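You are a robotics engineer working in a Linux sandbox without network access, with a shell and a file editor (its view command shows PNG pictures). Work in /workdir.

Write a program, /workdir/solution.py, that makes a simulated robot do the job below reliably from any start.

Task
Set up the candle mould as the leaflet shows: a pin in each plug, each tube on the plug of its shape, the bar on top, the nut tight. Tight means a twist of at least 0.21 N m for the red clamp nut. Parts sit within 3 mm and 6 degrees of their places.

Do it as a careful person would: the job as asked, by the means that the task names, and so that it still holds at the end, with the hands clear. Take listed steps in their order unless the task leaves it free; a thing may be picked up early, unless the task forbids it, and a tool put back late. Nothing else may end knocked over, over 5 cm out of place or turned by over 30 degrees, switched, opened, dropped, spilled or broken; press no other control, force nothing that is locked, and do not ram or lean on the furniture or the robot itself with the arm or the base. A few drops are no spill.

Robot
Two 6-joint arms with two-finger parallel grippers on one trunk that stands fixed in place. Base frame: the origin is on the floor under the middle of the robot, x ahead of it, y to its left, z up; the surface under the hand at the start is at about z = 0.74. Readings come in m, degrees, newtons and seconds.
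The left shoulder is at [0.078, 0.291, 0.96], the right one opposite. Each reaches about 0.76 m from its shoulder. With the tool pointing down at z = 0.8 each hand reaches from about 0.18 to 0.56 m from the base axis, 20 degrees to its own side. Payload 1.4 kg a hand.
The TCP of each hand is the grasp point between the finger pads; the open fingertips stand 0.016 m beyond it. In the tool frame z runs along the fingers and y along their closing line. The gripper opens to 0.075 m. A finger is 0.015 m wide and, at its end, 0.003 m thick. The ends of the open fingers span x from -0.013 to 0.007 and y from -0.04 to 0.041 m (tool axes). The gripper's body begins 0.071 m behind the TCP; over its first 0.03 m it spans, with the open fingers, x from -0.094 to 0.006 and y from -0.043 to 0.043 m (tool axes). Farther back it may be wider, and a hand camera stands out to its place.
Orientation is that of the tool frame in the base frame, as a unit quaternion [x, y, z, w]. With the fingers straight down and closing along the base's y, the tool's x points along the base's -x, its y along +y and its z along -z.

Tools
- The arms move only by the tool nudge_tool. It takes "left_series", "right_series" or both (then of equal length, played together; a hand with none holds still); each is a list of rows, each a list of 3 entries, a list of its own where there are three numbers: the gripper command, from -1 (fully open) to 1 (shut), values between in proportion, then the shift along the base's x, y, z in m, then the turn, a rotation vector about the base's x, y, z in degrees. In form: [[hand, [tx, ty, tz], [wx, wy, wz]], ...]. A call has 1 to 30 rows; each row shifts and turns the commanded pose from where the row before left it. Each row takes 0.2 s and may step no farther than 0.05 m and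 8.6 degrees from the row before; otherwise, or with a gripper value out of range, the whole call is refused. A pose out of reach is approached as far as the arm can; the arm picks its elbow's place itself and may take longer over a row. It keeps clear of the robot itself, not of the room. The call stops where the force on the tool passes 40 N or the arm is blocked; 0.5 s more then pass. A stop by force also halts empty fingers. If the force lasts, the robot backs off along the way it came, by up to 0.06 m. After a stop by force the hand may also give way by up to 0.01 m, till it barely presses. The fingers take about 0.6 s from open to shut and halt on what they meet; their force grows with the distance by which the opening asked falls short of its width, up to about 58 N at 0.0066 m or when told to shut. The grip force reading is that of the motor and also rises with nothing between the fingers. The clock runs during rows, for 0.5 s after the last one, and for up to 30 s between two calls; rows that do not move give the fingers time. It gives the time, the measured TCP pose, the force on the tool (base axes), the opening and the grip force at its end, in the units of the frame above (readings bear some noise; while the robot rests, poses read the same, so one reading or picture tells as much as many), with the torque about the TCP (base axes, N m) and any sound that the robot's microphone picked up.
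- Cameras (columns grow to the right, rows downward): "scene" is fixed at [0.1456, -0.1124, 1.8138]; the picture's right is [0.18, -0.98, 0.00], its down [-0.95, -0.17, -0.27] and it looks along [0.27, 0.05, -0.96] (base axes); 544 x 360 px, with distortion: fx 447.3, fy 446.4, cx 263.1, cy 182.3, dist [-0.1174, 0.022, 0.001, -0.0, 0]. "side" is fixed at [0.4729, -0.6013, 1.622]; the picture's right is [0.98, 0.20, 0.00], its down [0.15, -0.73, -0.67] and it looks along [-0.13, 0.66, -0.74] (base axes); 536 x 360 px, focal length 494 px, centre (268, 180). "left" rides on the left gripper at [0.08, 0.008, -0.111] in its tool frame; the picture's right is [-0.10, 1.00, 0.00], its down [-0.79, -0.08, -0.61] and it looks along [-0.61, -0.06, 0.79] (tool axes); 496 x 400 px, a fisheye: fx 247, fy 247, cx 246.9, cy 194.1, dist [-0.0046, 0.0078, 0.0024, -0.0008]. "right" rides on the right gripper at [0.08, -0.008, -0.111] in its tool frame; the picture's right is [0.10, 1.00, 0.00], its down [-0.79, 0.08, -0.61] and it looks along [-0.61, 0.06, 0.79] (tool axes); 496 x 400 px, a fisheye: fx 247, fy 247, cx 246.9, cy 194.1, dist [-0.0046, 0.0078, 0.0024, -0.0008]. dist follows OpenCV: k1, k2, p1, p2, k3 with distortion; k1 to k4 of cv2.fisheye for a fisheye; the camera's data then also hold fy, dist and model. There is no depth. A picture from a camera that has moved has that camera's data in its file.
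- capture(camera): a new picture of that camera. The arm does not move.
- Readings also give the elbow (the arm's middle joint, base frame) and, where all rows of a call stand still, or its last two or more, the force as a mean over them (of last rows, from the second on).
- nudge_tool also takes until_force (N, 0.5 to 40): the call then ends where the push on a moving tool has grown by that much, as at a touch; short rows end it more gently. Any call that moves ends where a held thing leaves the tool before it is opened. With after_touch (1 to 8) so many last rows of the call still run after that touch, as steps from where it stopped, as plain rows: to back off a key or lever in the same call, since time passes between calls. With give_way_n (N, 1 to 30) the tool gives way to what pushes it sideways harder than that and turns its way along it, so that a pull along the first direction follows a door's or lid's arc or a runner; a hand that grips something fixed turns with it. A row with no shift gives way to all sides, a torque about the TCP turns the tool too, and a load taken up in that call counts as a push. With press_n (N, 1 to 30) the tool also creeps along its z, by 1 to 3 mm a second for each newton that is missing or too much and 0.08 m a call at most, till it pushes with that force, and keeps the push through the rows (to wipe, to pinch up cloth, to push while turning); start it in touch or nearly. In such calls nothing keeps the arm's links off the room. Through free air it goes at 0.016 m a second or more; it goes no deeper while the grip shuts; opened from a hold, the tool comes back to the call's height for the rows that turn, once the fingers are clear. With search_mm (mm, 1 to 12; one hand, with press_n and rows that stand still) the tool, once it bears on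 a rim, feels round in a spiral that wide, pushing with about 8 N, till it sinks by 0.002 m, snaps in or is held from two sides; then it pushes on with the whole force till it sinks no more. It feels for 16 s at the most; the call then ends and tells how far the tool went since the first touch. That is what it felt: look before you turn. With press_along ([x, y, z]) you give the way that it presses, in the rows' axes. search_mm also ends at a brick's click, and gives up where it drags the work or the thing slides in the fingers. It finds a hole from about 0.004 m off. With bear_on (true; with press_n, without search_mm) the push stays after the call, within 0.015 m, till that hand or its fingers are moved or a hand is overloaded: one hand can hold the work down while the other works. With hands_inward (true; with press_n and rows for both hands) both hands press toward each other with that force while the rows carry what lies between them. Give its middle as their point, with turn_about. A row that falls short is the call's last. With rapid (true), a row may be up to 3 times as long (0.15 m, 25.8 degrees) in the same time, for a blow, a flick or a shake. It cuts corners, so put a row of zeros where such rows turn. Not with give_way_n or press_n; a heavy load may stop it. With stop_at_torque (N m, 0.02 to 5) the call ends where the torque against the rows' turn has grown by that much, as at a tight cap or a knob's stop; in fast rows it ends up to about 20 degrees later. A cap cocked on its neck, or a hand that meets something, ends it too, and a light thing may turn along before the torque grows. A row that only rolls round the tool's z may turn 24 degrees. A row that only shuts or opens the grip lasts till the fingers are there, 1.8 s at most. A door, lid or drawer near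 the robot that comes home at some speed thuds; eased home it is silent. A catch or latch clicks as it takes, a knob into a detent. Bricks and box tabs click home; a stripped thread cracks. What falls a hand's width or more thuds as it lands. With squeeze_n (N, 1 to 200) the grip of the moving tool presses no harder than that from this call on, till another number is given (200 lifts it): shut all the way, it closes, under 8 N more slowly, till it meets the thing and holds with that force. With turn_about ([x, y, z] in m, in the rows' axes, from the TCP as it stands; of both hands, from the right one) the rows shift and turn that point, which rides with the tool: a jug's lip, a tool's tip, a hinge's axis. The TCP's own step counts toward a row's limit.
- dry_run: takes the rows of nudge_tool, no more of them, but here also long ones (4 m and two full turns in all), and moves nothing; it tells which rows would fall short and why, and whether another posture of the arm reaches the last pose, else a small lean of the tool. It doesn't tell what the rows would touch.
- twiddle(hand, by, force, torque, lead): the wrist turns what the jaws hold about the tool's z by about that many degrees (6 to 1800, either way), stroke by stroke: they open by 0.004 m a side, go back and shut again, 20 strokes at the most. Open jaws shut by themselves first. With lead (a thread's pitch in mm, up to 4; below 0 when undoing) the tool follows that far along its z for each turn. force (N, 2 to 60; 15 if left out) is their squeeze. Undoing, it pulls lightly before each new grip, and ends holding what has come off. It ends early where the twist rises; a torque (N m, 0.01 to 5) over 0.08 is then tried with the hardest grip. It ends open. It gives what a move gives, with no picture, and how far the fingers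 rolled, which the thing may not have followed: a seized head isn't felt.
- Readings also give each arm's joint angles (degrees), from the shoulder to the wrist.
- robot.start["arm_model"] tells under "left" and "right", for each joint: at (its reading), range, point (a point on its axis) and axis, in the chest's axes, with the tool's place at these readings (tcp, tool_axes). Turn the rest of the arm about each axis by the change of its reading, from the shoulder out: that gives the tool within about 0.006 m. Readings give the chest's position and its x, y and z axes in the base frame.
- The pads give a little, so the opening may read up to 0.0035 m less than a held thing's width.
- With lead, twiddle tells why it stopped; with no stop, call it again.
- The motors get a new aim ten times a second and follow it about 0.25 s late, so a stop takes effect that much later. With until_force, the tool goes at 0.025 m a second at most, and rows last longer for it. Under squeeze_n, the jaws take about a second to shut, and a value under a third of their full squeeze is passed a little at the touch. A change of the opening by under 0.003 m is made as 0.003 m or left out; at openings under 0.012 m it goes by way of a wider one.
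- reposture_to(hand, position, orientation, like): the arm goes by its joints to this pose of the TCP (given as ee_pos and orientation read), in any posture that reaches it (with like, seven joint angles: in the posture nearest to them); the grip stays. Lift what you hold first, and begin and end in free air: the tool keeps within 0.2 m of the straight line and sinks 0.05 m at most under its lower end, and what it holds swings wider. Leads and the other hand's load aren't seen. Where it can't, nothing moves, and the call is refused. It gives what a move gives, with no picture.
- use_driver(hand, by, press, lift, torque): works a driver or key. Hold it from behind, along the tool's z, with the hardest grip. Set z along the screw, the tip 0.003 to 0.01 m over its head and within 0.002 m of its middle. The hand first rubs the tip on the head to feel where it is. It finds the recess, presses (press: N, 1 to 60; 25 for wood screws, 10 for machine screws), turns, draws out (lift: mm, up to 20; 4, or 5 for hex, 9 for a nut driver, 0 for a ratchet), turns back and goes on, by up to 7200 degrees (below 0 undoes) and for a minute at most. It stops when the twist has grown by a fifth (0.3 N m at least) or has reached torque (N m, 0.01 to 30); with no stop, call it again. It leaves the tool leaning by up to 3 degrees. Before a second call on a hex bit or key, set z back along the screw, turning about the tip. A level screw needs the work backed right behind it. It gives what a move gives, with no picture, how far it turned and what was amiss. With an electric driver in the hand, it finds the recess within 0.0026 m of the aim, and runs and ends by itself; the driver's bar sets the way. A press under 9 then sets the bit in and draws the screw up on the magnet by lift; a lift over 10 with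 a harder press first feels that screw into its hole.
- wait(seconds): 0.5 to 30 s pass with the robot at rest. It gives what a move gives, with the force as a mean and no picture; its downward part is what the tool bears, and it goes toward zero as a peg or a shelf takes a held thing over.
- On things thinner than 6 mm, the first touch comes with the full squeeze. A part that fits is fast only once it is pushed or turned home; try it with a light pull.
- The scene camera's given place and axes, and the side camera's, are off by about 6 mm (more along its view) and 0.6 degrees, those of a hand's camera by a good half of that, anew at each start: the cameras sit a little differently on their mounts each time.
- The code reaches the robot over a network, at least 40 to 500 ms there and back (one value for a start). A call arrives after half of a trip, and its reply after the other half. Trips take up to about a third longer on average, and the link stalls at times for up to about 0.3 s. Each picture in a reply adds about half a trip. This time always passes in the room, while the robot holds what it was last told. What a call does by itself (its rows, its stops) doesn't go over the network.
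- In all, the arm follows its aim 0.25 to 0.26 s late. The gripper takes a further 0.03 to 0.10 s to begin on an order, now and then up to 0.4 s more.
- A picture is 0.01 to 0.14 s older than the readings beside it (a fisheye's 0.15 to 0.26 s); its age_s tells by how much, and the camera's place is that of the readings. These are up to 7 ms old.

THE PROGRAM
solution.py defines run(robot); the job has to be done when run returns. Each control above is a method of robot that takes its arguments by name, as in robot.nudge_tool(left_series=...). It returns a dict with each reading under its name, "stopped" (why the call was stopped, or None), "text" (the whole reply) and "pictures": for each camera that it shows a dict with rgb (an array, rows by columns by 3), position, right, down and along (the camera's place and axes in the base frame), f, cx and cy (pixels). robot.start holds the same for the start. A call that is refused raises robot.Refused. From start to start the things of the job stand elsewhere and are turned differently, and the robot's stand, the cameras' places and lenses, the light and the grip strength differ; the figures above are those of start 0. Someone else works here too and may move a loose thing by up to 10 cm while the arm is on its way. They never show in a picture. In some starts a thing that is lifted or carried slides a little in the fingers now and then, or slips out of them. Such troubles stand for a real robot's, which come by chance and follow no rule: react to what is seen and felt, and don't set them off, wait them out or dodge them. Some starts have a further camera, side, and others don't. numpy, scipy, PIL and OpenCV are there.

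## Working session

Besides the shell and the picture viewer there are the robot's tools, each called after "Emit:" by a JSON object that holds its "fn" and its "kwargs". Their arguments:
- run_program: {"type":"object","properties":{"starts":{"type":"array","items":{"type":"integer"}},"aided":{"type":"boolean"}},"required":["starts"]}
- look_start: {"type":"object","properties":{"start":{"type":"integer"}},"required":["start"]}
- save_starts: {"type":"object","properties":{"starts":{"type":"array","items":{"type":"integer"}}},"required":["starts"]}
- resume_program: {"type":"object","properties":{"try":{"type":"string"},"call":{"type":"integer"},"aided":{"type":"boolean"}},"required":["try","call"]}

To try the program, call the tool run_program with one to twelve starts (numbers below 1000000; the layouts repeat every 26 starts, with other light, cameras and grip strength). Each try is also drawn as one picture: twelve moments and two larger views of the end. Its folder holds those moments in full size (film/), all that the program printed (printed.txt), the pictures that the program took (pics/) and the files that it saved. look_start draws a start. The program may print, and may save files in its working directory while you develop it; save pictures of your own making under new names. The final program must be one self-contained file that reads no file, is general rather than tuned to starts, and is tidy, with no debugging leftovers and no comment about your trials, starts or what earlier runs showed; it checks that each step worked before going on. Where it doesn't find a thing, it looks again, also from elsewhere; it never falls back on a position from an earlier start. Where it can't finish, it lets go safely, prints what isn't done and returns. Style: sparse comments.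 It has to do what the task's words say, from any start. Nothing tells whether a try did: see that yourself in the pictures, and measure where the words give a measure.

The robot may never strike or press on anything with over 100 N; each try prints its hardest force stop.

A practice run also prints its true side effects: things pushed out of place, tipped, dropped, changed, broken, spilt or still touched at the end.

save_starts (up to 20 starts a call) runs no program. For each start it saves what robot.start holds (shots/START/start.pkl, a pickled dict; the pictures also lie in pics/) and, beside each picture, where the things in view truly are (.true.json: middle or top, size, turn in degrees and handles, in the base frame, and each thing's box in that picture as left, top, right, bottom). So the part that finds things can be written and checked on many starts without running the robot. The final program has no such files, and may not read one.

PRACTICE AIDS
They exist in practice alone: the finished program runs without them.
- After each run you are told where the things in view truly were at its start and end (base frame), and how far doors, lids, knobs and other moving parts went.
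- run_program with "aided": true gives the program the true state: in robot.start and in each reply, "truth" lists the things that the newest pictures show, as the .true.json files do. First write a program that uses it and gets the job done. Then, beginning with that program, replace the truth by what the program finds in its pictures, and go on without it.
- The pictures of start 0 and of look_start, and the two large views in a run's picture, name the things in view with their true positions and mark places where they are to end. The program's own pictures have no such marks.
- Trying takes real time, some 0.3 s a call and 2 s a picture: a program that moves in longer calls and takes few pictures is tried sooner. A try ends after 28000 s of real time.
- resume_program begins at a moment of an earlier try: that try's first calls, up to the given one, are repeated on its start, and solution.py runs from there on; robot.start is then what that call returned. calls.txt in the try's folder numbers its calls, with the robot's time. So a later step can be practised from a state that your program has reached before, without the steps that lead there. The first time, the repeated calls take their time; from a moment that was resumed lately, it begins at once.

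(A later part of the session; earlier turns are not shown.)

```bash
cd /workdir/dev; cat p3.py p4.py
```

```text
# ---------------------------------------------------------------- arms

class Chain:
    """Closed-form kinematics of one arm, in joint angles that are alike for both arms."""
    JOINTS = [0, 1, 3, 4, 5, 6]

    def __init__(self, start, side):
        model, chest = start['arm_model'][side], np.array(start['chest position'])
        mirror = np.sign(model['axis'][0][2])
        self.side = side
        self.sign, self.zero = np.array([mirror, 1, 1, 1, mirror, mirror]), rad([0, 0, 0, 0, 90, 0])
        self.limits = np.sort((rad(model['range'])[self.JOINTS].T - self.zero).T * self.sign[:, None])
        q, P = self.canonical(model['at']), np.array(model['point'])[self.JOINTS] + chest
        self.root = np.r_[P[0, :2], P[1, 2]]
        forearm, wrist = rot(2, -q[0]) @ (P[3] - P[2]), rot(2, q[0]) @ rot(1, q[1:4].sum())
        self.bend = q[1] + q[2] - np.arctan2(forearm[0], forearm[2])
        self.links = norm(P[1] - self.root), norm(P[2] - P[1]), norm(forearm), (P[4] - P[3]) @ wrist[:, 2]
        self.tip = ((model['tcp'] + chest - P[3] - self.links[3] * wrist[:, 2])
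                    @ wrist @ rot(0, q[4]) @ rot(2, q[5]))

    def canonical(self, degrees):
        return (rad(degrees)[self.JOINTS] - self.zero) * self.sign

    def frames(self, q):
        """The places of shoulder, elbow and the two wrist joints, and the tool's pose."""
        yaw, pitch = rot(2, q[..., 0]), np.cumsum(q[..., 1:4], -1) - (0, self.bend, 0)
        points = [self.root + self.links[0] * yaw[..., 0]]
        for k in range(3):
            R = yaw @ rot(1, pitch[..., k])
            points.append(points[-1] + self.links[k + 1] * R[..., 2])
        R = R @ rot(0, q[..., 4]) @ rot(2, q[..., 5])
        return points, pose(points[-1] + R @ self.tip, R)

    def fk(self, q):
        return self.frames(q)[1]

    def ik(self, T):
        offset_, upper, fore, wrist = self.links
        w = apply(T, -self.tip) - self.root
        yaw = np.arctan2(w[..., 1], w[..., 0])
        L = rot(2, -yaw) @ T[..., :3, :3]
        pitch = np.arctan2(L[..., 0, 2], L[..., 2, 2]) % (2 * np.pi)
        r = np.hypot(w[..., 0], w[..., 1]) - offset_ - wrist * np.sin(pitch)
        z = w[..., 2] - wrist * np.cos(pitch)
        fold = np.arccos(np.clip((r * r + z * z - upper ** 2 - fore ** 2) / (2 * upper * fore), -1, 1))
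        lift = np.arctan2(r, z) - np.arctan2(fore * np.sin(fold), upper + fore * np.cos(fold))
        return np.stack([yaw, lift, fold + self.bend, pitch - lift - fold - self.bend,
                         -np.arcsin(np.clip(L[..., 1, 2], -1, 1)), np.arctan2(L[..., 1, 0], L[..., 1, 1])], -1)

    def margin(self, q):
        """Degrees to the nearest joint limit or to a stretched elbow."""
        limits = np.minimum(q - self.limits[:, 0], self.limits[:, 1] - q).min(-1)
        return np.degrees(np.minimum(limits, (q[..., 2] - self.bend - rad(8)) / 3))

    def weight(self, q):
        """The rough torque of the arm's own weight on each joint."""
        P, T = self.frames(q)
        centres = [(a + b) / 2 for a, b in zip(P, P[1:])] + [P[3] + T[..., :3, :3] @ (0.005, 0, 0.07)]
        yaw = rot(2, q[..., 0])
        axes = [yaw[..., 1]] * 3 + [(yaw @ rot(1, q[..., 1:4].sum(-1)))[..., 0]]
        torque = np.zeros(q.shape)
        for j, axis in enumerate(axes):
            lever = sum(force * (c - P[j]) for force, c in zip((11.8, 9.8, 5.9, 9.8)[j:], centres[j:]))
            torque[..., j + 1] = lever[..., 0] * axis[..., 1] - lever[..., 1] * axis[..., 0]
        return torque

    def read(self, reply):
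        """Joint angles from a reply, sharpened by its finer tool pose."""
        q = self.canonical(reply[self.side + '_joint angles'])
        T = pose(reply[self.side + '_ee_pos'], Rotation.from_quat(reply[self.side + '_orientation']).as_matrix())
        weights = np.repeat([4.0, 0.75], 3)
        J = offset(self.fk(q + 1e-6 * np.eye(6)), self.fk(q)).T / 1e-6 * weights[:, None]
        return q + np.linalg.solve(J.T @ J + np.eye(6), J.T @ (weights * offset(T, self.fk(q))))


class Fingers:
    """The gripper's shape in the tool frame."""
    OPEN, FACE, TIP = 0.075, 0.0057, 0.016
    DEPTHS = np.array([-0.071, -0.052, -0.042, -0.03, -0.015, -0.005, 0.005, 0.015])
    THICKNESS = np.array([0.0221, 0.0221, 0.0187, 0.0134, 0.0072, 0.0057, 0.0037, 0.0016])
    BACK = np.array([-0.075, -0.065, -0.056, -0.0448, -0.031, -0.022, -0.0138, -0.0036])

    def __init__(self, gap):
        self.gap = gap

    def edges(self, eye):
        rows, z = [], np.linspace(-0.05, 0.013, 24)
        for k in (-1, 1):
            outer = np.c_[0 * z + self.FACE, k * (self.gap / 2 + np.interp(z, self.DEPTHS, self.THICKNESS)), z]
            inner = np.c_[np.interp(z, self.DEPTHS, self.BACK),
                          k * (self.gap / 2 + np.interp(z, (-0.03, -0.01, 0.005), (0.002, 0.0005, 0.0001))), z][8:]
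            rows += [edges(P, unit(np.gradient(P, axis=0)), (0, side, 0), -BRIGHT, contrast=14)
                     for P, side in ((outer, k), (inner, -k))]
            rows.append(edges([(0.0034, k * (self.gap / 2 + 0.001), 0.0159)], (0, 1, 0), UP, -BRIGHT, 14, 3))
        return np.vstack(rows)

    def shell(self):
        for k in (-1, 1):
            rings = [[(self.FACE, k * (self.gap / 2 + t), z), (self.FACE, k * self.gap / 2, z), (x, k * self.gap / 2, z)]
                     for z, t, x in zip(self.DEPTHS, self.THICKNESS, self.BACK)]
            yield from (np.array(a + b) for a, b in zip(rings, rings[1:]))
        yield np.array([(x, y, z) for x in (0.006, -0.094) for y in (-0.062, 0, 0.062) for z in (-0.067, -0.13)])

    def balls(self):
        """Spheres that cover fingers, body and camera, as rows of middle and radius."""
        rows = []
        for z in (0.0142, 0.01, 0.005, -0.001, -0.008, -0.016, -0.026, -0.038, -0.052):
            r, back = max(np.interp(z, self.DEPTHS, self.THICKNESS) / 2, 0.0015), np.interp(z, self.DEPTHS, self.BACK)
            count = int((self.FACE - back) / (r + 0.003)) + 1
            rows += [(x, k * (self.gap / 2 + r), z, r) for k in (-1, 1)
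                     for x in np.linspace(back + r / 2, self.FACE + 0.001 - r, max(count, 2))]
        rows += [(x, y, -0.085, 0.02) for x in (-0.01, -0.044, -0.078) for y in (-0.045, -0.015, 0.015, 0.045)]
        rows += [(-0.044, 0, -0.12, 0.042), (0.015, 0, -0.115, 0.015), (0.045, 0, -0.12, 0.015), (0.085, 0, -0.118, 0.027)]
        return np.array(rows)


class Friction:
    """How far a command has to lead each joint: a bias, plus or minus a band. Both are learnt on the way."""

    def __init__(self):
        self.state = rad(np.c_[np.zeros(6), [0.25, 0.72, 0.52, 0.5, 0.4, 0.36]])
        self.cov = np.tile(np.diag(rad([0.25, 0.08]) ** 2), (6, 1, 1))

    def lead(self, heading):
        return self.state[:, 0] + heading * self.state[:, 1]

    def forget(self, degrees):
        self.cov = self.cov + np.diag(rad([degrees, 0.2 * degrees]) ** 2)

    def learn(self, heading, lead):
        H = np.c_[np.ones(6), heading] * np.abs(heading)[:, None]
        PH = np.einsum('jab,jb->ja', self.cov, H)
        gain = PH / ((PH * H).sum(1, keepdims=True) + rad(0.2) ** 2)
        self.state = self.state + gain * np.clip(lead - self.lead(heading), -0.02, 0.02)[:, None]
        self.state[:, 1] = np.clip(self.state[:, 1], rad(0.1), rad(1.5))
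        self.cov = self.cov - gain[:, :, None] * PH[:, None]


class Hand:
    """One arm with its camera. It corrects for joint friction and for errors in the joint readings."""
    PLAY = rad([0.17, 0.05, 0.04, 0.03, 0.05, 0.04])
    SCATTER = rad([0.07, 0.08, 0.09, 0.1, 0.11, 0.1])
    WEIGHTS = np.array([1, 1, 0.5, 0.05, 0.05, 0.07])
    # Error terms: joint offsets, sag under load, the tool's seat and the shoulder's seat.
    USUAL = np.r_[np.zeros(6), rad([0, 0.02, 0.05, 0.25, 0.8, 0]), 0.0015, 0, 0.0015, np.zeros(9)]
    DOUBT = np.r_[rad([0.5, 1.2, 1.8, 2, 1.5, 2.8, 0, 0.05, 0.1, 0.25, 0.3, 0]), [0.0015] * 3, rad([0.3] * 3),
                  0.007, 0.007, 0.001, rad([0, 0, 0.6])]

    def __init__(self, robot, side):
        self.robot, self.side, self.chain = robot, side, Chain(robot.start, side)
        self.reply, self.q = robot.start, self.chain.read(robot.start)
        self.aim, self.grip = self.chain.fk(self.q), -1.0
        self.friction, self.slack = Friction(), np.zeros(6)
        self.mount = inv(self.aim) @ View(robot.start['pictures'][side]).T
        self.errors, self.gains = self.USUAL, 1.0
        self.calibrated, self.load, self.hold = False, None, None

    @property
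    def gap(self):
        return self.reply[self.side + '_finger_gap']

    @property
    def links(self):
        return self.q - self.PLAY * self.slack

    @property
    def T(self):
        return self.tool(self.links)

    def tool(self, q, errors=None):
        e = self.errors if errors is None else errors
        T = self.chain.fk(q + e[:6] + e[6:12] * self.chain.weight(q))
        return nudged(np.eye(4), e[18:]) @ T @ nudged(np.eye(4), e[12:18])

    def joints(self, T):
        e = self.errors
        q = self.chain.ik(inv(nudged(np.eye(4), e[18:])) @ T @ inv(nudged(np.eye(4), e[12:18]))) - e[:6]
        return q - e[6:12] * self.chain.weight(q - e[6:12] * self.chain.weight(q))

    def balls(self, q, gap):
        """The middles and radii of spheres round gripper, forearm and load, at joint positions q."""
        rows, P = Fingers(gap).balls(), self.chain.frames(q)[0]
        if self.load is not None:
            cover = self.load.balls()
            rows = np.vstack([rows, np.c_[apply(self.hold, cover[:, :3]), cover[:, 3]]])
        arm = np.stack([P[1] + t * (P[2] - P[1]) for t in (0, 0.25, 0.5, 0.75, 1)] + [P[3]], -2)
        return np.concatenate([arm, apply(self.tool(q), rows[:, :3])], -2), np.r_[[0.045] * 6, rows[:, 3]]

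    def shell(self):
        P, T = self.chain.frames(self.q)
        star = 0.06 * np.vstack([np.eye(3), -np.eye(3)])
        return ([np.vstack([a + star, b + star]) for a, b in zip(P, P[1:])]
                + [apply(T, points) for points in Fingers(self.gap).shell()]
                + [np.vstack([P[3], apply(T, self.mount[:3, 3]) + star / 2])])

    def row_to(self, aim):
        step = offset(aim, self.aim)
        shift, turn = step[:3].round(4), np.degrees(step[3:]).round(2)
        self.aim = nudged(self.aim, np.r_[shift, rad(turn)])
        return [self.grip, shift.tolist(), turn.tolist()]

    def send(self, aims, **options):
        """Plays commanded poses, split into rows that the robot accepts."""
        poses, last = [], self.aim
        for aim in aims:
            step = offset(aim, last)
            n = int(max(norm(step[:3]) / 0.045, norm(step[3:]) / rad(8))) + 1
            poses += [nudged(last, step * (k + 1) / n) for k in range(n)]
            last = aim
        for k in range(0, len(poses), 30):
            rows = [self.row_to(T) for T in poses[k:k + 30]]
            self.take(self.robot.nudge_tool(**{self.side + '_series': rows}, **options))
            if self.reply['stopped'] or 'out of reach' in self.reply['text']:
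                self.aim = self.chain.fk(self.q)
                return False
        return True

    def take(self, reply):
        q = self.chain.read(reply)
        self.slack = np.clip(self.slack + (q - self.q) / (2 * self.PLAY), -1, 1)
        self.reply, self.q = reply, q

    def follow(self, path, free=True, **options):
        """Runs through joint positions, each led by as much as friction will hold the joints back."""
        start = last = self.links
        lead, slack, heading, aims = self.chain.ik(self.aim) - self.q, self.slack, np.zeros(6), []
        for q in path:
            moving = np.abs(q - last) > rad(0.02)
            heading = np.where(moving, np.sign(q - last), heading)
            slack = np.clip(slack + (q - last) / self.PLAY, -1, 1)
            lead = self.friction.lead(heading) + 0.6 * (heading == 0) * (lead - self.friction.lead(0))
            aims.append(q + self.PLAY * slack + lead)
            last = np.where(moving, q, last)
        aims = np.clip(aims, self.chain.limits[:, 0] + rad(0.3), self.chain.limits[:, 1] - rad(0.3))
        done = self.send(self.chain.fk(np.vstack([aims, aims[-1:]])), **options)
        self.friction.forget(min(0.04 + 0.5 * norm(last - start), 0.35))
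        if done and free:
            self.friction.learn(heading, self.chain.ik(self.aim) - self.q)
        return done

    def fewest_moves(self, q, point):
        """q, with those joints left alone whose correction would add more scatter than it removes."""
        T = self.tool(q) @ pose(point)
        J = offset(self.tool(q + 1e-6 * np.eye(6)) @ pose(point), T).T / 1e-6 * self.WEIGHTS[:, None]
        wanted, subsets = J @ (q - self.links), (np.arange(64)[:, None] >> np.arange(6)) & 1
        moves = np.linalg.pinv(J * subsets[:, None], 1e-6) @ wanted * subsets
        cost = ((moves @ J.T - wanted) ** 2).sum(1) + subsets @ (self.SCATTER * norm(J, axis=0)) ** 2
        return self.links + moves[cost.argmin()]

    def line(self, T, step=0.012, point=np.zeros(3), **options):
        """A straight move that slows down at its end."""
        start = self.T
        d = offset(T, start)
        n = int(max(norm(d[:3]), 0.2 * norm(d[3:])) / step) + 1
        t = np.r_[np.arange(1, n) / n, 1 - 0.4 / n, 1 - 0.12 / n, 1][:, None]
        path, end = self.joints(nudged(start, d * t)), self.fewest_moves(self.joints(T), point)
        path = np.where((end == self.links) & (np.ptp(path, axis=0) < rad(0.6)), end, path + t * (end - path[-1]))
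        return self.follow(path, **options)

    def settle(self, T, tolerance=0.001, point=np.zeros(3), step=0.012):
        """Moves straight to T and corrects while that is likely to bring a point of the tool nearer."""
        for _ in range(4):
            miss = offset(self.T @ pose(point), T @ pose(point)) * self.WEIGHTS
            if norm(miss) < tolerance or (self.fewest_moves(self.joints(T), point) == self.links).all():
                break
            if not self.line(T, step, point):
                return False
        return True

    def set_gap(self, gap, **options):
        self.grip = float(np.clip(1 - 2 * gap / Fingers.OPEN, -1, 1))
        self.send([self.aim] * 2, **options)

    def look(self):
        view = View(self.robot.capture(camera=self.side)['pictures'][self.side], self.gains)
        view.T = self.T @ self.mount
        return view.without(apply(self.T, P) for P in Fingers(self.gap).shell())

    def find_fingers(self, views):
        """Corrects the camera's seat on the gripper by where it sees the open fingers."""
        view = copy.copy(views[0])
        view.T, view.blocked = self.mount, 0 * view.blocked
        view.image = np.mean([np.sqrt(64 * v.image) for v in views], 0)
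        fit = Fit(view, Fingers(Fingers.OPEN), np.eye(4), hinged(spread(2.7, 0.25), view.eye),
                  reaches=(12, 10, 8, 6, 4, 3, 2, 2))
        if fit.quality > 0.4:
            self.mount = inv(fit.T) @ self.mount

    def calibrate(self, sightings, base):
        """Fits the error terms to sightings of the base: joints, the camera pose assumed, the fit."""
        Q, cameras, fits = zip(*sightings)
        Q, cameras, seen = np.array(Q), np.array(cameras), np.array([fit.T for fit in fits])
        sharpness = np.linalg.inv(np.linalg.cholesky([2 * fit.cov + spread(0.4, 0.08) for fit in fits]))

        def residuals(x):
            expected = cameras @ inv(self.tool(Q, self.USUAL + x * self.DOUBT) @ self.mount) @ base
            r = (sharpness @ offset(expected, seen)[..., None]).ravel()
            return np.r_[r / (1 + r * r / 9) ** 0.25, x]

        result = least_squares(residuals, np.zeros(len(self.USUAL)))
        self.errors = self.USUAL + result.x * self.DOUBT
        return norm(result.fun[:6 * len(Q)].reshape(-1, 6), axis=1)


# ---------------------------------------------------------------- planning

TILTS = rad(np.arange(-20, 66, 5))


def clearance(hand, q, gap, obstacles, floor=True):
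    """The least distance between the arm at joint positions q and the things round it."""
    P, radii = hand.balls(q, gap)
    # Only the fingers and their load may come down among low things that are not in the map.
    headroom = P[..., 2] - TABLE - np.where(radii < 0.0125, -0.012, 0.022)
    trunk = np.maximum(np.maximum(P[..., 0] - 0.12, P[..., 2] - 0.98), np.abs(P[..., 1]) - 0.38)
    free = np.minimum(headroom, trunk) - radii if floor else np.ones(P.shape[:-1])
    for thing in obstacles:
        near = norm(P - thing.middle, axis=-1) - radii < norm(thing.half) + thing.height / 2 + 0.12
        near &= P[..., 2] - radii < thing.middle[2] + max(thing.height, 0.11) + 0.04
        free[near] = np.minimum(free[near], thing.distance(P[near]) - np.broadcast_to(radii, near.shape)[near])
    return free.min(-1)


def pose_costs(hand, poses, lifts, gap, obstacles):
    """How awkward tool poses are, together with the way up from them; infinite where impossible."""
    q = hand.joints(np.stack([shifted(poses, UP * lift) for lift in lifts], 1))
    margin, cost = hand.chain.margin(q).min(1), np.full(len(poses), np.inf)
    for k in np.array_split(np.flatnonzero(margin > 2.5), 4):
        if len(k):
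            room = clearance(hand, q[k], gap, obstacles).min(1)
            cost[k] = np.where(room > 0.001, 0.008 / np.maximum(room, 0.001), np.inf)
    return cost + 5 / np.maximum(margin, 1) + 0.25 * (q[:, 0, 4:] ** 2).sum(1)


class Grasp:
    """A hand, its pose on a part, and the part's pose at the goal; the cost covers both ends."""

    def __init__(self, cost=np.inf, hand=None, G=None, width=None, pinch=None, goal=None):
        self.cost, self.hand, self.G, self.width, self.pinch, self.goal = cost, hand, G, width, pinch, goal


def best_grasp(hand, part, goal, rise, obstacles):
    """The best way for one hand to bring a part to its goal, coming down to it from rise above."""
    sides = rad(part.sides)
    options = [(tilt, *pinch) for tilt in TILTS for pinch in part.pinches(tilt)]
    tilts, heights, points, extras = map(np.array, zip(*options))
    G = pose(heights[:, None] * UP, tool_axes(sides[:, None], tilts)) @ pose(-points)
    widths = np.array([part.width(side) for side in sides]).round(3)
    take, put = np.zeros((2,) + G.shape[:2])
    for width in np.unique(widths):
        k, shape = widths == width, (-1, len(options))
        poses = G[k].reshape(-1, 4, 4)
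        take[k] = pose_costs(hand, part.T @ poses, (0, 0.025, 0.05), width + 2 * part.slack, obstacles).reshape(shape)
        put[k] = pose_costs(hand, goal @ poses, (0, 0.025, rise), max(width + 0.007, 0.014), obstacles).reshape(shape)
    put = np.mean([np.roll(put, k, 0) for k in range(part.sweep + 1)], 0)
    alike = np.cos((sides[:, None] - sides) * part.turns) > 0.999
    cost = (take[:, None] + put + np.where(alike, 0, np.inf)[..., None]
            + extras + ((tilts - rad(part.best_tilt)) / rad(25)) ** 2)
    a, b, m = np.unravel_index(cost.argmin(), cost.shape)
    return Grasp(cost[a, b, m], hand, G[a, m], widths[a], points[m], goal @ flat(0, 0, sides[b] - sides[a], 0))


def joint_path(hand, corners):
    """Steps of one row each along straight lines in joint space, slower at both ends."""
    fine = np.vstack([np.linspace(a, b, 20) for a, b in zip(corners, corners[1:])])
    T = hand.chain.fk(fine)
    d = offset(T[1:], T[:-1])
    rows = np.r_[0, np.cumsum(np.max([norm(d[:, :3], axis=1) / 0.03, norm(d[:, 3:], axis=1) / rad(6.5),
                                      np.abs(np.diff(fine, axis=0)).max(1) / rad(7)], 0) + 1e-9)]
    t = np.linspace(0, 1, int(1.25 * rows[-1]) + 3)[1:]
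    t = t - 0.75 * np.sin(2 * np.pi * t) / (2 * np.pi) * np.where(t < 0.5, 0.5, 1)
    return np.stack([np.interp(t * rows[-1], rows, column) for column in fine.T], 1), fine


def route(hand, goal, obstacles, room=0.025):
    """A path to the goal joints that keeps its distance, by way of higher and nearer poses if need be."""
    def via(q, up, back):
        T = hand.tool(q)
        inward = unit((hand.chain.root - T[:3, 3]) * (1, 1, 0))
        q = hand.joints(shifted(T, UP * up + back * inward))
        return np.clip(q, hand.chain.limits[:, 0] + rad(3), hand.chain.limits[:, 1] - rad(3))

    ends = np.array([hand.links, goal])
    allowed = np.minimum(clearance(hand, ends, hand.gap, obstacles) - 0.002, room)
    detours, best = [(0, 0), (0.04, 0), (0.08, 0), (0.06, 0.06), (0.13, 0.03), (0.12, 0.12)], (-np.inf, None)
    for first, second in sorted(((a, b) for a in detours for b in detours), key=np.sum):
        path, fine = joint_path(hand, [ends[0], via(ends[0], *first), via(goal, *second), goal])
        P = hand.chain.fk(fine)[:, :3, 3]
        wanted = np.minimum(room, (allowed + 0.15 * norm(P[:, None] - P[[0, -1]], axis=-1)).min(1))
        spare = (clearance(hand, fine, hand.gap, obstacles) - wanted).min()
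        if spare >= 0:
            return path
        best = max(best, (spare, path), key=lambda option: option[0])
    if best[0] < -0.6 * room:
        raise Trouble('no free way for the %s arm' % hand.side)
    return best[1]


def viewpoints(hand, base, obstacles, count=6):
    """Joint positions, as unlike each other as can be, from which the hand sees the whole base."""
    random, n = np.random.default_rng(0), 2500
    P = base.T[:3, 3] + random.uniform((-0.16, -0.14, 0.16), (0.0, 0.14, 0.22), (n, 3))
    azimuth = np.arctan2(*(P - hand.chain.root).T[1::-1]) + random.uniform(-0.7, 0.7, n)
    T = pose(P, tool_axes(azimuth, random.uniform(0, 0.8, n)) @ rot(2, random.uniform(-0.8, 0.8, n)))
    q = hand.joints(T)
    sight = unit(apply(inv(T @ hand.mount), apply(base.T, [(x, 0, base.PLATE) for x in (-0.135, 0, 0.135)])))
    q = q[(hand.chain.margin(q) > 5) & (sight[..., 2].min(1) > 0.7) & (sight[:, 1, 1] < -0.08)
          & (sight[..., 1].min(1) > -0.6)]
    q = q[clearance(hand, q, Fingers.OPEN, obstacles) > 0.04] if len(q) else q
    if len(q) < count:
        raise Trouble('the %s hand cannot look at the base' % hand.side)
    chosen = [q[norm(q - q.mean(0), axis=1).argmin()]]
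    while len(chosen) < count:
        chosen.append(q[norm(q[:, None] - np.array(chosen), axis=-1).min(1).argmax()])
    tour = [chosen.pop(0)]
    while chosen:
        tour.append(chosen.pop(norm(chosen - tour[-1], axis=1).argmin()))
    return tour
```

```bash
cd /workdir/dev; cat p5.py; cat trace.py; cat x_nut.py lib.py show.py
```

```text
# ---------------------------------------------------------------- the job

class Bench:
    """The map of the kit, and the looks and moves that keep it up to date."""

    def __init__(self, robot):
        self.robot, self.hands = robot, [Hand(robot, side) for side in ('left', 'right')]
        self.base, self.leaflet, self.block, self.bar, self.nut = Base(), Leaflet(), Block(), Bar(), Nut()
        self.pins, self.tubes = [Pin() for _ in range(4)], make_tubes()
        self.parts = [self.base, self.leaflet, self.block, self.bar, self.nut] + self.pins + self.tubes
        self.active, self.scene_gains, self.scene_fix = None, 1.0, np.eye(4)

    def things(self, *excepted):
        excepted += tuple(hand.load for hand in self.hands)
        return [part for part in self.parts if part.T is not None and part not in excepted]

    def scene(self):
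        view = View(self.robot.capture(camera='scene')['pictures']['scene'], self.scene_gains)
        view.T = self.scene_fix @ view.T
        return view.without(shell for hand in self.hands for shell in hand.shell())

    def unhidden(self, view, part, T):
        """The view without what stands in front of the part."""
        reach = norm(T[:2, 3] - view.eye[:2])
        shells = [shell for thing in self.things(part, self.leaflet, self.base, self.block) for shell in thing.shell()
                  if norm(thing.T[:2, 3] - view.eye[:2]) < reach or thing.seat is not None]
        return view.without(shells + self.loads())

    def loads(self):
        shells = []
        for hand in self.hands:
            if hand.load is not None:
                hand.load.T = hand.T @ hand.hold
                shells += hand.load.shell()
        return shells

    def open_table(self, P):
        x, y, _ = np.moveaxis(apply(inv(self.base.T), P), -1, 0)
        on_leaflet = apply(inv(levelled(self.leaflet.T)), P)
        return (((np.abs(x) > 0.14) | (np.abs(y) > 0.045))
                & ((np.abs(on_leaflet[..., 0]) > 0.22) | (on_leaflet[..., 1] > 0)))

    def locate(self, view, part, middle, radius):
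        """The part's pose on the table, if the view shows it within radius of middle."""
        best = part.sure, None
        for score, T in detect(view, part, middle, radius, self.open_table, 3):
            if score > 0.3:
                fit = search(self.unhidden(view, part, T), part, T, spread((3, 3, 1), (0.3, 0.3, 4)), 600, 2)
                best = max(best, ((score + fit.quality) / 2, fit.T), key=lambda option: option[0])
        return best[1]

    def move_base(self, T):
        self.base.T = T
        for part in self.parts:
            if part.seat is not None:
                part.T = T @ part.seat

    def move_block(self, T):
        if self.block.T is not None and np.cos(yaw_of(T) - yaw_of(self.block.T)) < 0:
            T = T @ flat(0, 0, np.pi, 0)
        self.block.T = T
        for pin, x in zip(self.pins, Block.HOLES):
            if pin.in_block:
                pin.T = T @ pose((x, 0, Block.HOLE_FLOOR))

    def survey(self):
        view, base = self.scene(), self.base
        score, T = detect(view, base, (0.5, 0.0), 0.3, count=1)[0]
        fit = max((search(view, base, T @ flat(0, 0, yaw, 0), spread((3, 3, 6), (0.3, 0.3, 1.5)))
                   for yaw in (0, np.pi)), key=lambda fit: fit.support)
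        if (score + fit.quality) / 2 < base.sure:
            raise Trouble('the base was not found')
        base.T = fit.T
        self.scene_gains, self.scene_fix = base.gains(view), levelled(fit.T) @ inv(fit.T)
        base.T = levelled(fit.T)
        view = self.scene()
        usual = base.T @ pose((0, -0.135, 0.005), rot(0, Leaflet.LEAN))
        fit = search(view, self.leaflet, usual, spread((20, 15, 1), (1, 0.2, 5), base.T[:3, :3]), 6000)
        self.leaflet.T = fit.T if fit.quality > 0.45 else usual
        for part in self.tubes + [self.block, self.bar, self.nut]:
            self.note(part, self.locate(view, part, base.T[:2, 3], 0.42))

    def note(self, part, T):
        if T is None:
            raise Trouble('the %s was not found' % part.name)
        if part is self.block:
            self.move_block(T)
        else:
            part.T = T

    def park(self, hand):
        out = np.sign(hand.chain.root[1])
        self.travel(hand, hand.joints(pose((0.23, 0.5 * out, 1.07), tool_axes(rad(50) * out, rad(25)))))
        self.active = None

    def engage(self, hand):
        if self.active not in (None, hand):
            self.park(self.active)
        self.active = hand

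    def travel(self, hand, q, room=0.025):
        if not hand.follow(route(hand, q, self.things(), room)):
            raise Trouble('the %s arm was stopped on its way' % hand.side)

    def calibrate(self, hand):
        self.engage(hand)
        hand.set_gap(Fingers.OPEN)
        base, views, sightings = self.base, [], []
        for q in viewpoints(hand, base, self.things()):
            self.travel(hand, q, 0.04)
            views.append((hand.look(), hand.links))
        hand.find_fingers([view for view, _ in views])
        for view, q in views:
            view.T = hand.tool(q) @ hand.mount
            T = detect(view, base, base.T[:2, 3], 0.05, count=1)[0][1]
            T = T @ flat(0, 0, np.pi * (np.cos(yaw_of(T) - yaw_of(base.T)) < 0), 0)
            fit = search(view, base, T, spread(3, 1.5) if len(sightings) > 1 else spread(6, 3))
            fit = Fit(view, base, fit.T, spread(10, 5))
            if fit.quality > 0.45:
                sightings.append((q, view.T, fit))
                misfit = hand.calibrate(sightings, base.T)
        if len(sightings) < 4 or np.median(misfit) > 4:
            raise Trouble('the %s arm could not be calibrated' % hand.side)
        hand.gains = base.gains(view)

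    def see_base(self, view):
        low, T = self.unhidden(view, self.base, self.base.T), levelled(self.base.T)
        cov = spread((2, 2, 0.8), (0.25, 0.25, 0.7))
        fit = Fit(low, self.base, T, cov)
        if fit.quality < 0.5 and fit.support > 25:
            fit = search(low, self.base, T, spread((6, 6, 0.8), (0.25, 0.25, 2.5)))
        if fit.quality > 0.35:
            T, cov = fit.T, fit.cov + spread(0.2, 0.05)
        if any(tube.seat is not None for tube in self.tubes):
            fit = Fit(view.without(self.loads()), Crown(self.parts), T, cov)
            T = fit.T if fit.quality > 0.35 else T
        self.move_base(T)

    def see_load(self, hand, view, grasp, doubt=1.0):
        part, T = hand.load, hand.T
        prior = T @ hand.hold
        cov = hinged(spread(doubt * np.array((1.2, 0.5, 1.2)), doubt * np.array((0.6, 1.5, 0.6)), T[:3, :3]),
                     apply(T, grasp.pinch) - prior[:3, 3])
        fit = search(view, part, prior, cov, 800, 2)
        if fit.quality < 0.25:
            raise Trouble('the %s is not in the fingers' % part.name)
        hand.hold = inv(T) @ fit.T


class Job(Bench):

    def choose(self, part, seat, rise):
        grasps = [best_grasp(hand, part, self.base.T @ seat, rise, self.things(part)) for hand in self.hands]
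        return min(grasps, key=lambda grasp: grasp.cost + 0.6 * (grasp.hand is not self.active))

    def sight(self, hand, part):
        """Looks for a part that is about to be picked up."""
        view = hand.look()
        thing = self.block if getattr(part, 'in_block', False) else part
        self.note(thing, self.locate(view, thing, thing.T[:2, 3], 0.13))
        if thing is not part:
            part.sunk = self.block.height - Block.HOLE_FLOOR
            cov = hinged(spread(0.7, (1.2, 1.2, 0.1)), 0.009 * UP)
            part.T = search(view, part, part.T, cov, 800, 2).T

    def pick(self, part, seat, rise):
        for _ in range(4):
            grasp = self.choose(part, seat, rise)
            if grasp.cost == np.inf:
                raise Trouble('no grasp for the %s' % part.name)
            hand, planned = grasp.hand, part.T
            self.engage(hand)
            hand.set_gap(grasp.width + 2 * part.slack)
            clear = part.height - apply(grasp.G, UP * Fingers.TIP)[2] + 0.012
            for lift in (max(clear + 0.015, 0.05), clear):
                above = shifted(part.T @ grasp.G, UP * lift)
                if lift > clear:
                    self.travel(hand, hand.joints(above))
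                else:
                    hand.settle(above, 0.004)
                self.sight(hand, part)
                turn = yaw_of(inv(part.T) @ planned)
                if part.turns:
                    turn = np.round(turn * part.turns / (2 * np.pi)) * 2 * np.pi / part.turns
                part.T = part.T @ flat(0, 0, turn, 0)
                change = offset(part.T, planned)
                if norm(change[:3]) > 0.012 or abs(change[5]) > rad(10):
                    break
            else:
                break
        else:
            raise Trouble('the %s does not stay put' % part.name)
        T = part.T @ grasp.G
        hand.settle(shifted(T, UP * clear), 0.002, grasp.pinch)
        hand.settle(T, 0.0012, grasp.pinch, 0.008)
        miss = apply(inv(hand.T) @ T, grasp.pinch) - grasp.pinch
        hand.set_gap(0, squeeze_n=part.squeeze)
        hand.load, hand.hold = part, pose(miss * (1, 0, 1)) @ inv(grasp.G)
        part.in_block, part.sunk = False, 0.0
        hand.friction.forget(0.2)
        hand.line(shifted(hand.T, 0.03 * part.T[:3, 2]), 0.006, free=False)
        hand.line(shifted(hand.T, 0.02 * UP))
        self.see_load(hand, hand.look(), grasp)
        grasp.goal = inv(self.base.T) @ grasp.goal
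        return grasp

    def over(self, grasp, height):
        """The tool's pose that holds its load at a height above the seat."""
        return self.base.T @ shifted(grasp.goal, UP * height) @ inv(grasp.hand.hold)

    def check(self, grasp):
        view = grasp.hand.look()
        self.see_load(grasp.hand, view, grasp)
        self.see_base(view)

    def aim(self, grasp, height, tolerance=0.0006):
        hand = grasp.hand
        hand.settle(self.over(grasp, height), tolerance, hand.hold[:3, 3], 0.008)

    def height(self, grasp):
        hand = grasp.hand
        return (inv(self.base.T) @ hand.T @ hand.hold)[2, 3] - grasp.goal[2, 3]

    def push(self, grasp, height, step=0.003):
        grasp.hand.line(self.over(grasp, height), step, grasp.hand.hold[:3, 3], free=False)
        return self.height(grasp)

    def insert(self, grasp, entry, rise, final=-0.003):
        hand = grasp.hand
        self.travel(hand, hand.joints(self.over(grasp, rise)))
        self.check(grasp)
        for _ in range(5):
            self.aim(grasp, entry + 0.01, 0.003)
            self.check(grasp)
            self.aim(grasp, entry + 0.003, 0.0012)
            if self.push(grasp, entry - 0.007) < entry - 0.004:
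                break
            self.check(grasp)
        else:
            raise Trouble('the %s does not go in' % hand.load.name)
        self.push(grasp, final)

    def release(self, grasp, rise):
        hand, part = grasp.hand, grasp.hand.load
        hand.follow([hand.links], free=False)
        hand.set_gap(max(grasp.width + 0.007, 0.014))
        hand.load, part.seat = None, grasp.goal
        self.move_base(self.base.T)
        hand.line(shifted(hand.T, UP * rise), 0.008)
        self.see_base(hand.look())

    def set_pin(self, k):
        pin = min((pin for pin in self.pins if pin.in_block), key=lambda pin: pin.T[0, 3])
        depth = 0.016
        grasp = self.pick(pin, pose((Base.SEATS[k], 0, Base.PLUG_TOP - depth)), depth + 0.03)
        self.insert(grasp, depth, depth + 0.03)
        self.release(grasp, 0.06)

    def set_tube(self, k):
        grasp = self.pick(self.tubes[k], pose((Base.SEATS[k], 0, Base.PLATE)), 0.105)
        self.insert(grasp, 0.016, 0.105)
        self.base.covered[k] = True
        self.release(grasp, 0.065)

    def wiggle(self, grasp, low, degrees):
        hand, t = grasp.hand, np.linspace(0, 1, 25)[1:]
        height = self.height(grasp)
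        path = [self.base.T @ flat(0.0015 * np.sin(4 * np.pi * s), 0, rad(degrees) * np.sin(6 * np.pi * s), height + (low - height) * min(1, 0.4 + s))
                @ grasp.goal @ inv(hand.hold) for s in t]
        hand.follow(hand.joints(np.array(path)), free=False)
        return self.height(grasp)

    def set_bar(self):
        grasp = self.pick(self.bar, pose((0, 0, Base.PLATE + 0.07)), 0.045)
        hand = grasp.hand
        self.travel(hand, hand.joints(self.base.T @ pose((0, 0.025, 0.045)) @ grasp.goal @ inv(hand.hold)))
        self.check(grasp)
        self.aim(grasp, 0.034, 0.002)
        self.check(grasp)
        self.aim(grasp, 0.025, 0.001)
        self.push(grasp, 0.013)
        hand.look()
        for _ in range(3):
            self.wiggle(grasp, max(self.height(grasp) - 0.011, -0.004), 3)
            hand.look()
            if self.push(grasp, max(self.height(grasp) - 0.01, -0.003)) < 0.002:
                break
        self.release(grasp, 0.05)

    def set_nut(self):
        self.grasp = grasp = self.pick(self.nut, pose((0, 0, Base.PLATE + 0.08)), 0.04)
        hand = grasp.hand
        self.travel(hand, hand.joints(self.over(grasp, 0.04)))
        self.check(grasp)
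        self.aim(grasp, 0.022, 0.003)
        self.check(grasp)
        self.aim(grasp, 0.015, 0.001)
        self.check(grasp)

    def finish(self):
        pass

    def begin(self):
        for hand in self.hands:
            self.park(hand)
        self.survey()
        for hand in self.hands:
            self.calibrate(hand)

    def steps(self):
        return ([(self.begin,)] + [(self.set_pin, k) for k in (3, 2, 1, 0)] + [(self.set_tube, k) for k in (1, 2, 0, 3)]
                + [(self.set_bar,), (self.set_nut,), (self.finish,)])


# ======== dev harness
import pickle as _pk, traceback as _tb, os as _os, glob as _glob, time as _time
np.set_printoptions(precision=1,suppress=True,linewidth=220)
U=np.repeat([1e3,57.3],3)
WATCH=globals().get('WATCH',())
class Rec:
    def __init__(s,robot):
        s._r=robot; s.start=robot.start; s.Refused=robot.Refused; s.log=[('start',{},robot.start)]; s.n=0; s.t=0; s.fits=[]
    def __getattr__(s,n):
        if n.startswith('_'): raise AttributeError(n)
        f=getattr(s._r,n)
        def g(**k):
            r=f(**k); s.n+=1; s.t=r.get('time',s.t)
            s.log.append((n,k,r))
            if n=='capture' and WATCH: P('      truth',[(t['name'][-4:],t['centre'],t['yaw'],t['tilt']) for t in r.get('truth',[]) if any(w in t['name'] for w in WATCH)])
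            if r.get('stopped') or 'out of reach' in r.get('text',''): P('STOP',r.get('stopped'),'|',[l for l in r['text'].split('\n') if not l.startswith(('left','right','chest','time','truth'))][:3])
            for l in r.get('text','').split('\n'):
                if 'sound' in l or 'hear' in l: P('SOUND',l[:150])
            return r
        return g
    def __getstate__(s): return {}
R=None
_F=open('trace.txt','w')
def P(*a):
    print('[%d %.0fs]'%(R.n,R.t),*a,file=_F,flush=True)
    if str(a[0]).startswith(('DONE','STOP','!')): print('[%d %.0fs]'%(R.n,R.t),*a)
def _wrap(cls,name,after):
    f=getattr(cls,name)
    def g(s,*a,**k):
        r=f(s,*a,**k); after(s,r,*a,**k); return r
    setattr(cls,name,g)
_search=search; _Fit=Fit; _depth=[0]
def _shot(view,part,T,txt):
    try:
        uv=view.project(apply(T,visible_edges(view,part,T)[:,:3])); R.fits.append((R.n,getattr(part,'name','fingers'),uv.astype(np.float32),txt))
    except Exception: pass
def search(view,part,prior,*a,**k):
    _depth[0]+=1; f=_search(view,part,prior,*a,**k); _depth[0]-=1; _logfit(view,part,prior,f); return f
def _logfit(view,part,prior,f):
    n=getattr(part,'name','fingers'); _shot(view,part,f.T,'%s %.2f'%(n[:6],f.quality)); P('    fit',n,'q %.2f sup %.0f'%(f.quality,f.support),offset(f.T,prior)*U)
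class Fit(_Fit):
    def __init__(s,view,part,prior,*a,**k):
        _Fit.__init__(s,view,part,prior,*a,**k)
        if not _depth[0]: _logfit(view,part,prior,s)
def _true(name):
    for n,k,r in R.log[::-1]:
        if n=='capture': return [t for t in r.get('truth',[]) if name in t['name']]
def _rel(job,g):
    h=g.hand; return offset(inv(job.base.T)@h.T@h.hold,g.goal)*U
_wrap(Hand,'settle',lambda s,r,T,tol=0,point=np.zeros(3),*a,**k:P('  settled',tol))
_wrap(Hand,'line',lambda s,r,T,step=0,point=np.zeros(3),*a,**k:P('   line',r,offset(s.T@pose(point),T@pose(point))*U))
_wrap(Hand,'set_gap',lambda s,r,g,**k:P('  gap %.1f -> %.1f force %s'%(g*1e3,s.gap*1e3,s.reply[s.side+'_grip_force'])))
_wrap(Hand,'calibrate',lambda s,r,*a:P('  cal',r,np.degrees(s.errors[:6])))
_wrap(Job,'choose',lambda s,g,part,*a:P('choose',part.name,'cost %.1f'%g.cost,g.hand and g.hand.side,'tilt %.0f'%np.degrees(np.arccos(-g.G[2,2])) if g.hand else ''))
_wrap(Job,'check',lambda s,r,g:P(' check',_rel(s,g),'gap',g.hand.gap,'hold',offset(g.hand.hold@pose(apply(g.G,g.pinch)),inv(g.G)@pose(apply(g.G,g.pinch)))*U))
_wrap(Job,'push',lambda s,r,g,h,*a,**k:P(' push to %.1f'%(h*1e3),_rel(s,g),'F',g.hand.reply[g.hand.side+'_ft_force']))
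_wrap(Job,'wiggle',lambda s,r,g,h,*a,**k:P(' wiggle to %.1f'%(h*1e3),_rel(s,g),'F',g.hand.reply[g.hand.side+'_ft_force']))
def run(robot):
    global R
    R=Rec(robot); first=0
    try:
        if RESUME:
            d=_pk.load(open(RESUME,'rb')); first,R.n=d['step'],d['n']; job=Job.__new__(Job); job.__dict__=_load(d['job'])
        else: job=Job(R)
        for i,(f,*a) in enumerate(job.steps()):
            if i<first: continue
            P('==== step',i,f.__name__,a); _pk.dump(dict(step=i,n=R.n,job=_dump(job.__dict__)),open('state%d.pkl'%i,'wb'))
            f(*a)
        P('DONE')
    except Exception: print(_tb.format_exc()[-500:])
    finally:
        for n,k,r in R.log:
            for p in r.get('pictures',{}).values(): p['rgb']=cv2.imencode('.png',p['rgb'])[1]
        _pk.dump((R.log,R.fits),open('log.pkl','wb'))
import io as _io, types as _ty
def _dump(o):
    class Pk(_pk.Pickler):
        def persistent_id(s,x):
            if x is R: return 'R'
            if isinstance(x,(type,_ty.FunctionType)) and globals().get(x.__name__) is x: return x.__name__
    b=_io.BytesIO(); Pk(b).dump(o); return b.getvalue()
def _load(b):
    class Un(_pk.Unpickler):
        def persistent_load(s,n): return globals()[n]
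    return Un(_io.BytesIO(b)).load()
WATCH=('wick bar','nut','wick pin','base')
Nut.sweep=0; Nut.best_tilt=-25
import os,glob,json,pickle,time,sys
for _f in sorted(glob.glob('/workdir/dev/p[0-9].py')): exec(compile(open(_f).read(),_f,'exec'))
np.set_printoptions(precision=3,suppress=True,linewidth=200)
def load(path):
    p=json.load(open(path+'.json')); p['rgb']=cv2.imread(path+'.png')[...,::-1].copy(); return p
def truth(s):
    th={}
    for f in glob.glob(f'/workdir/shots/{s}/pics/*.true.json'):
        for t in json.load(open(f))['things']: th[(t['name'],tuple(t['centre']))]=t
    return list(th.values())
def draw(v,uvs,scale=2,crop=None,text='',gamma=1):
    im=np.ascontiguousarray((255*(v.image[...,::-1].clip(0,255)/255)**gamma).astype(np.uint8))
    im=cv2.resize(im,None,fx=scale,fy=scale,interpolation=cv2.INTER_CUBIC)
    for uv,c in uvs:
        for u in np.reshape(uv,(-1,2)):
            if np.all(np.abs(u)<2000): cv2.circle(im,tuple(np.round(((u+.5)*scale-.5)*16).astype(int)),14,c,-1,cv2.LINE_AA,4)
    if crop is not None:
        x,y,w,h=[int(a*scale) for a in crop]; im=cv2.copyMakeBorder(im,h,h,w,w,cv2.BORDER_CONSTANT); x=int(np.clip(x,0,im.shape[1]-2*w)); y=int(np.clip(y,0,im.shape[0]-2*h)); im=im[y+h-h//2:y+2*h-h//2,x+w-w//2:x+2*w-w//2].copy()
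    for k,t in enumerate(text.split('\n')): cv2.putText(im,t,(3,14+15*k),0,.45,(0,0,0),3); cv2.putText(im,t,(3,14+15*k),0,.45,(0,255,255),1)
    return im
def overlay(v,part,T): return v.project(apply(T,visible_edges(v,part,T)[:,:3]))
def sheet(ims,n,path='/tmp/a.png'):
    ims=list(ims)
    while len(ims)%n: ims.append(ims[0]*0)
    cv2.imwrite(path,np.vstack([np.hstack(ims[i:i+n]) for i in range(0,len(ims),n)]))
"""show.py RUN calls... [-z zoom] [-p part to centre on] [-n cols] [-w window px] [-r raw]"""
from lib import *
import argparse
def loadlog(run):
    d=sorted(glob.glob(f'/workdir/runs/{run}*'))[0]; log,fits=pickle.load(open(d+'/log.pkl','rb'))
    for n,k,r in log:
        for p in r.get('pictures',{}).values():
            if p['rgb'].ndim<3: p['rgb']=cv2.imdecode(p['rgb'],1)
    return log,fits
if __name__=='__main__':
    ap=argparse.ArgumentParser(); ap.add_argument('run'); ap.add_argument('calls',type=int,nargs='*'); ap.add_argument('-z',type=float,default=1.3); ap.add_argument('-p'); ap.add_argument('-n',type=int,default=3); ap.add_argument('-w',type=int,default=110); ap.add_argument('-r',action='store_true'); ap.add_argument('-o',type=int,default=0); ap.add_argument('-g',type=float,default=.75)
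    a=ap.parse_args(); log,fits=loadlog(a.run); ims=[]
    for c in a.calls:
        i=c-a.o
        while log[i][0]!='capture': i-=1
        v=View(list(log[i][2]['pictures'].values())[0]); F={}
        for n,name,uv,txt in fits:
            if n==i+a.o and (name not in F or float(txt[-4:])>=float(F[name][1][-4:])): F[name]=(uv,txt)
        crop=None
        if a.p:
            u=[uv for name,(uv,_) in F.items() if a.p==name or (a.p in name and a.p not in F)]; crop=(*(np.mean(u[0],0) if u and len(u[0]) else (247,170)),a.w,a.w)
        im=draw(v,[] if a.r else [(uv,col) for (uv,_),col in zip(F.values(),[(0,255,0),(0,255,255),(255,255,0),(255,0,255)]*3)],a.z,crop,f'{i+a.o} '+' '.join(t for _,t in F.values()),a.g)
        ims.append(im)
    H,W=max(i.shape[0] for i in ims),max(i.shape[1] for i in ims)
    sheet([cv2.copyMakeBorder(i,0,H-i.shape[0],0,W-i.shape[1],0) for i in ims],a.n)
```

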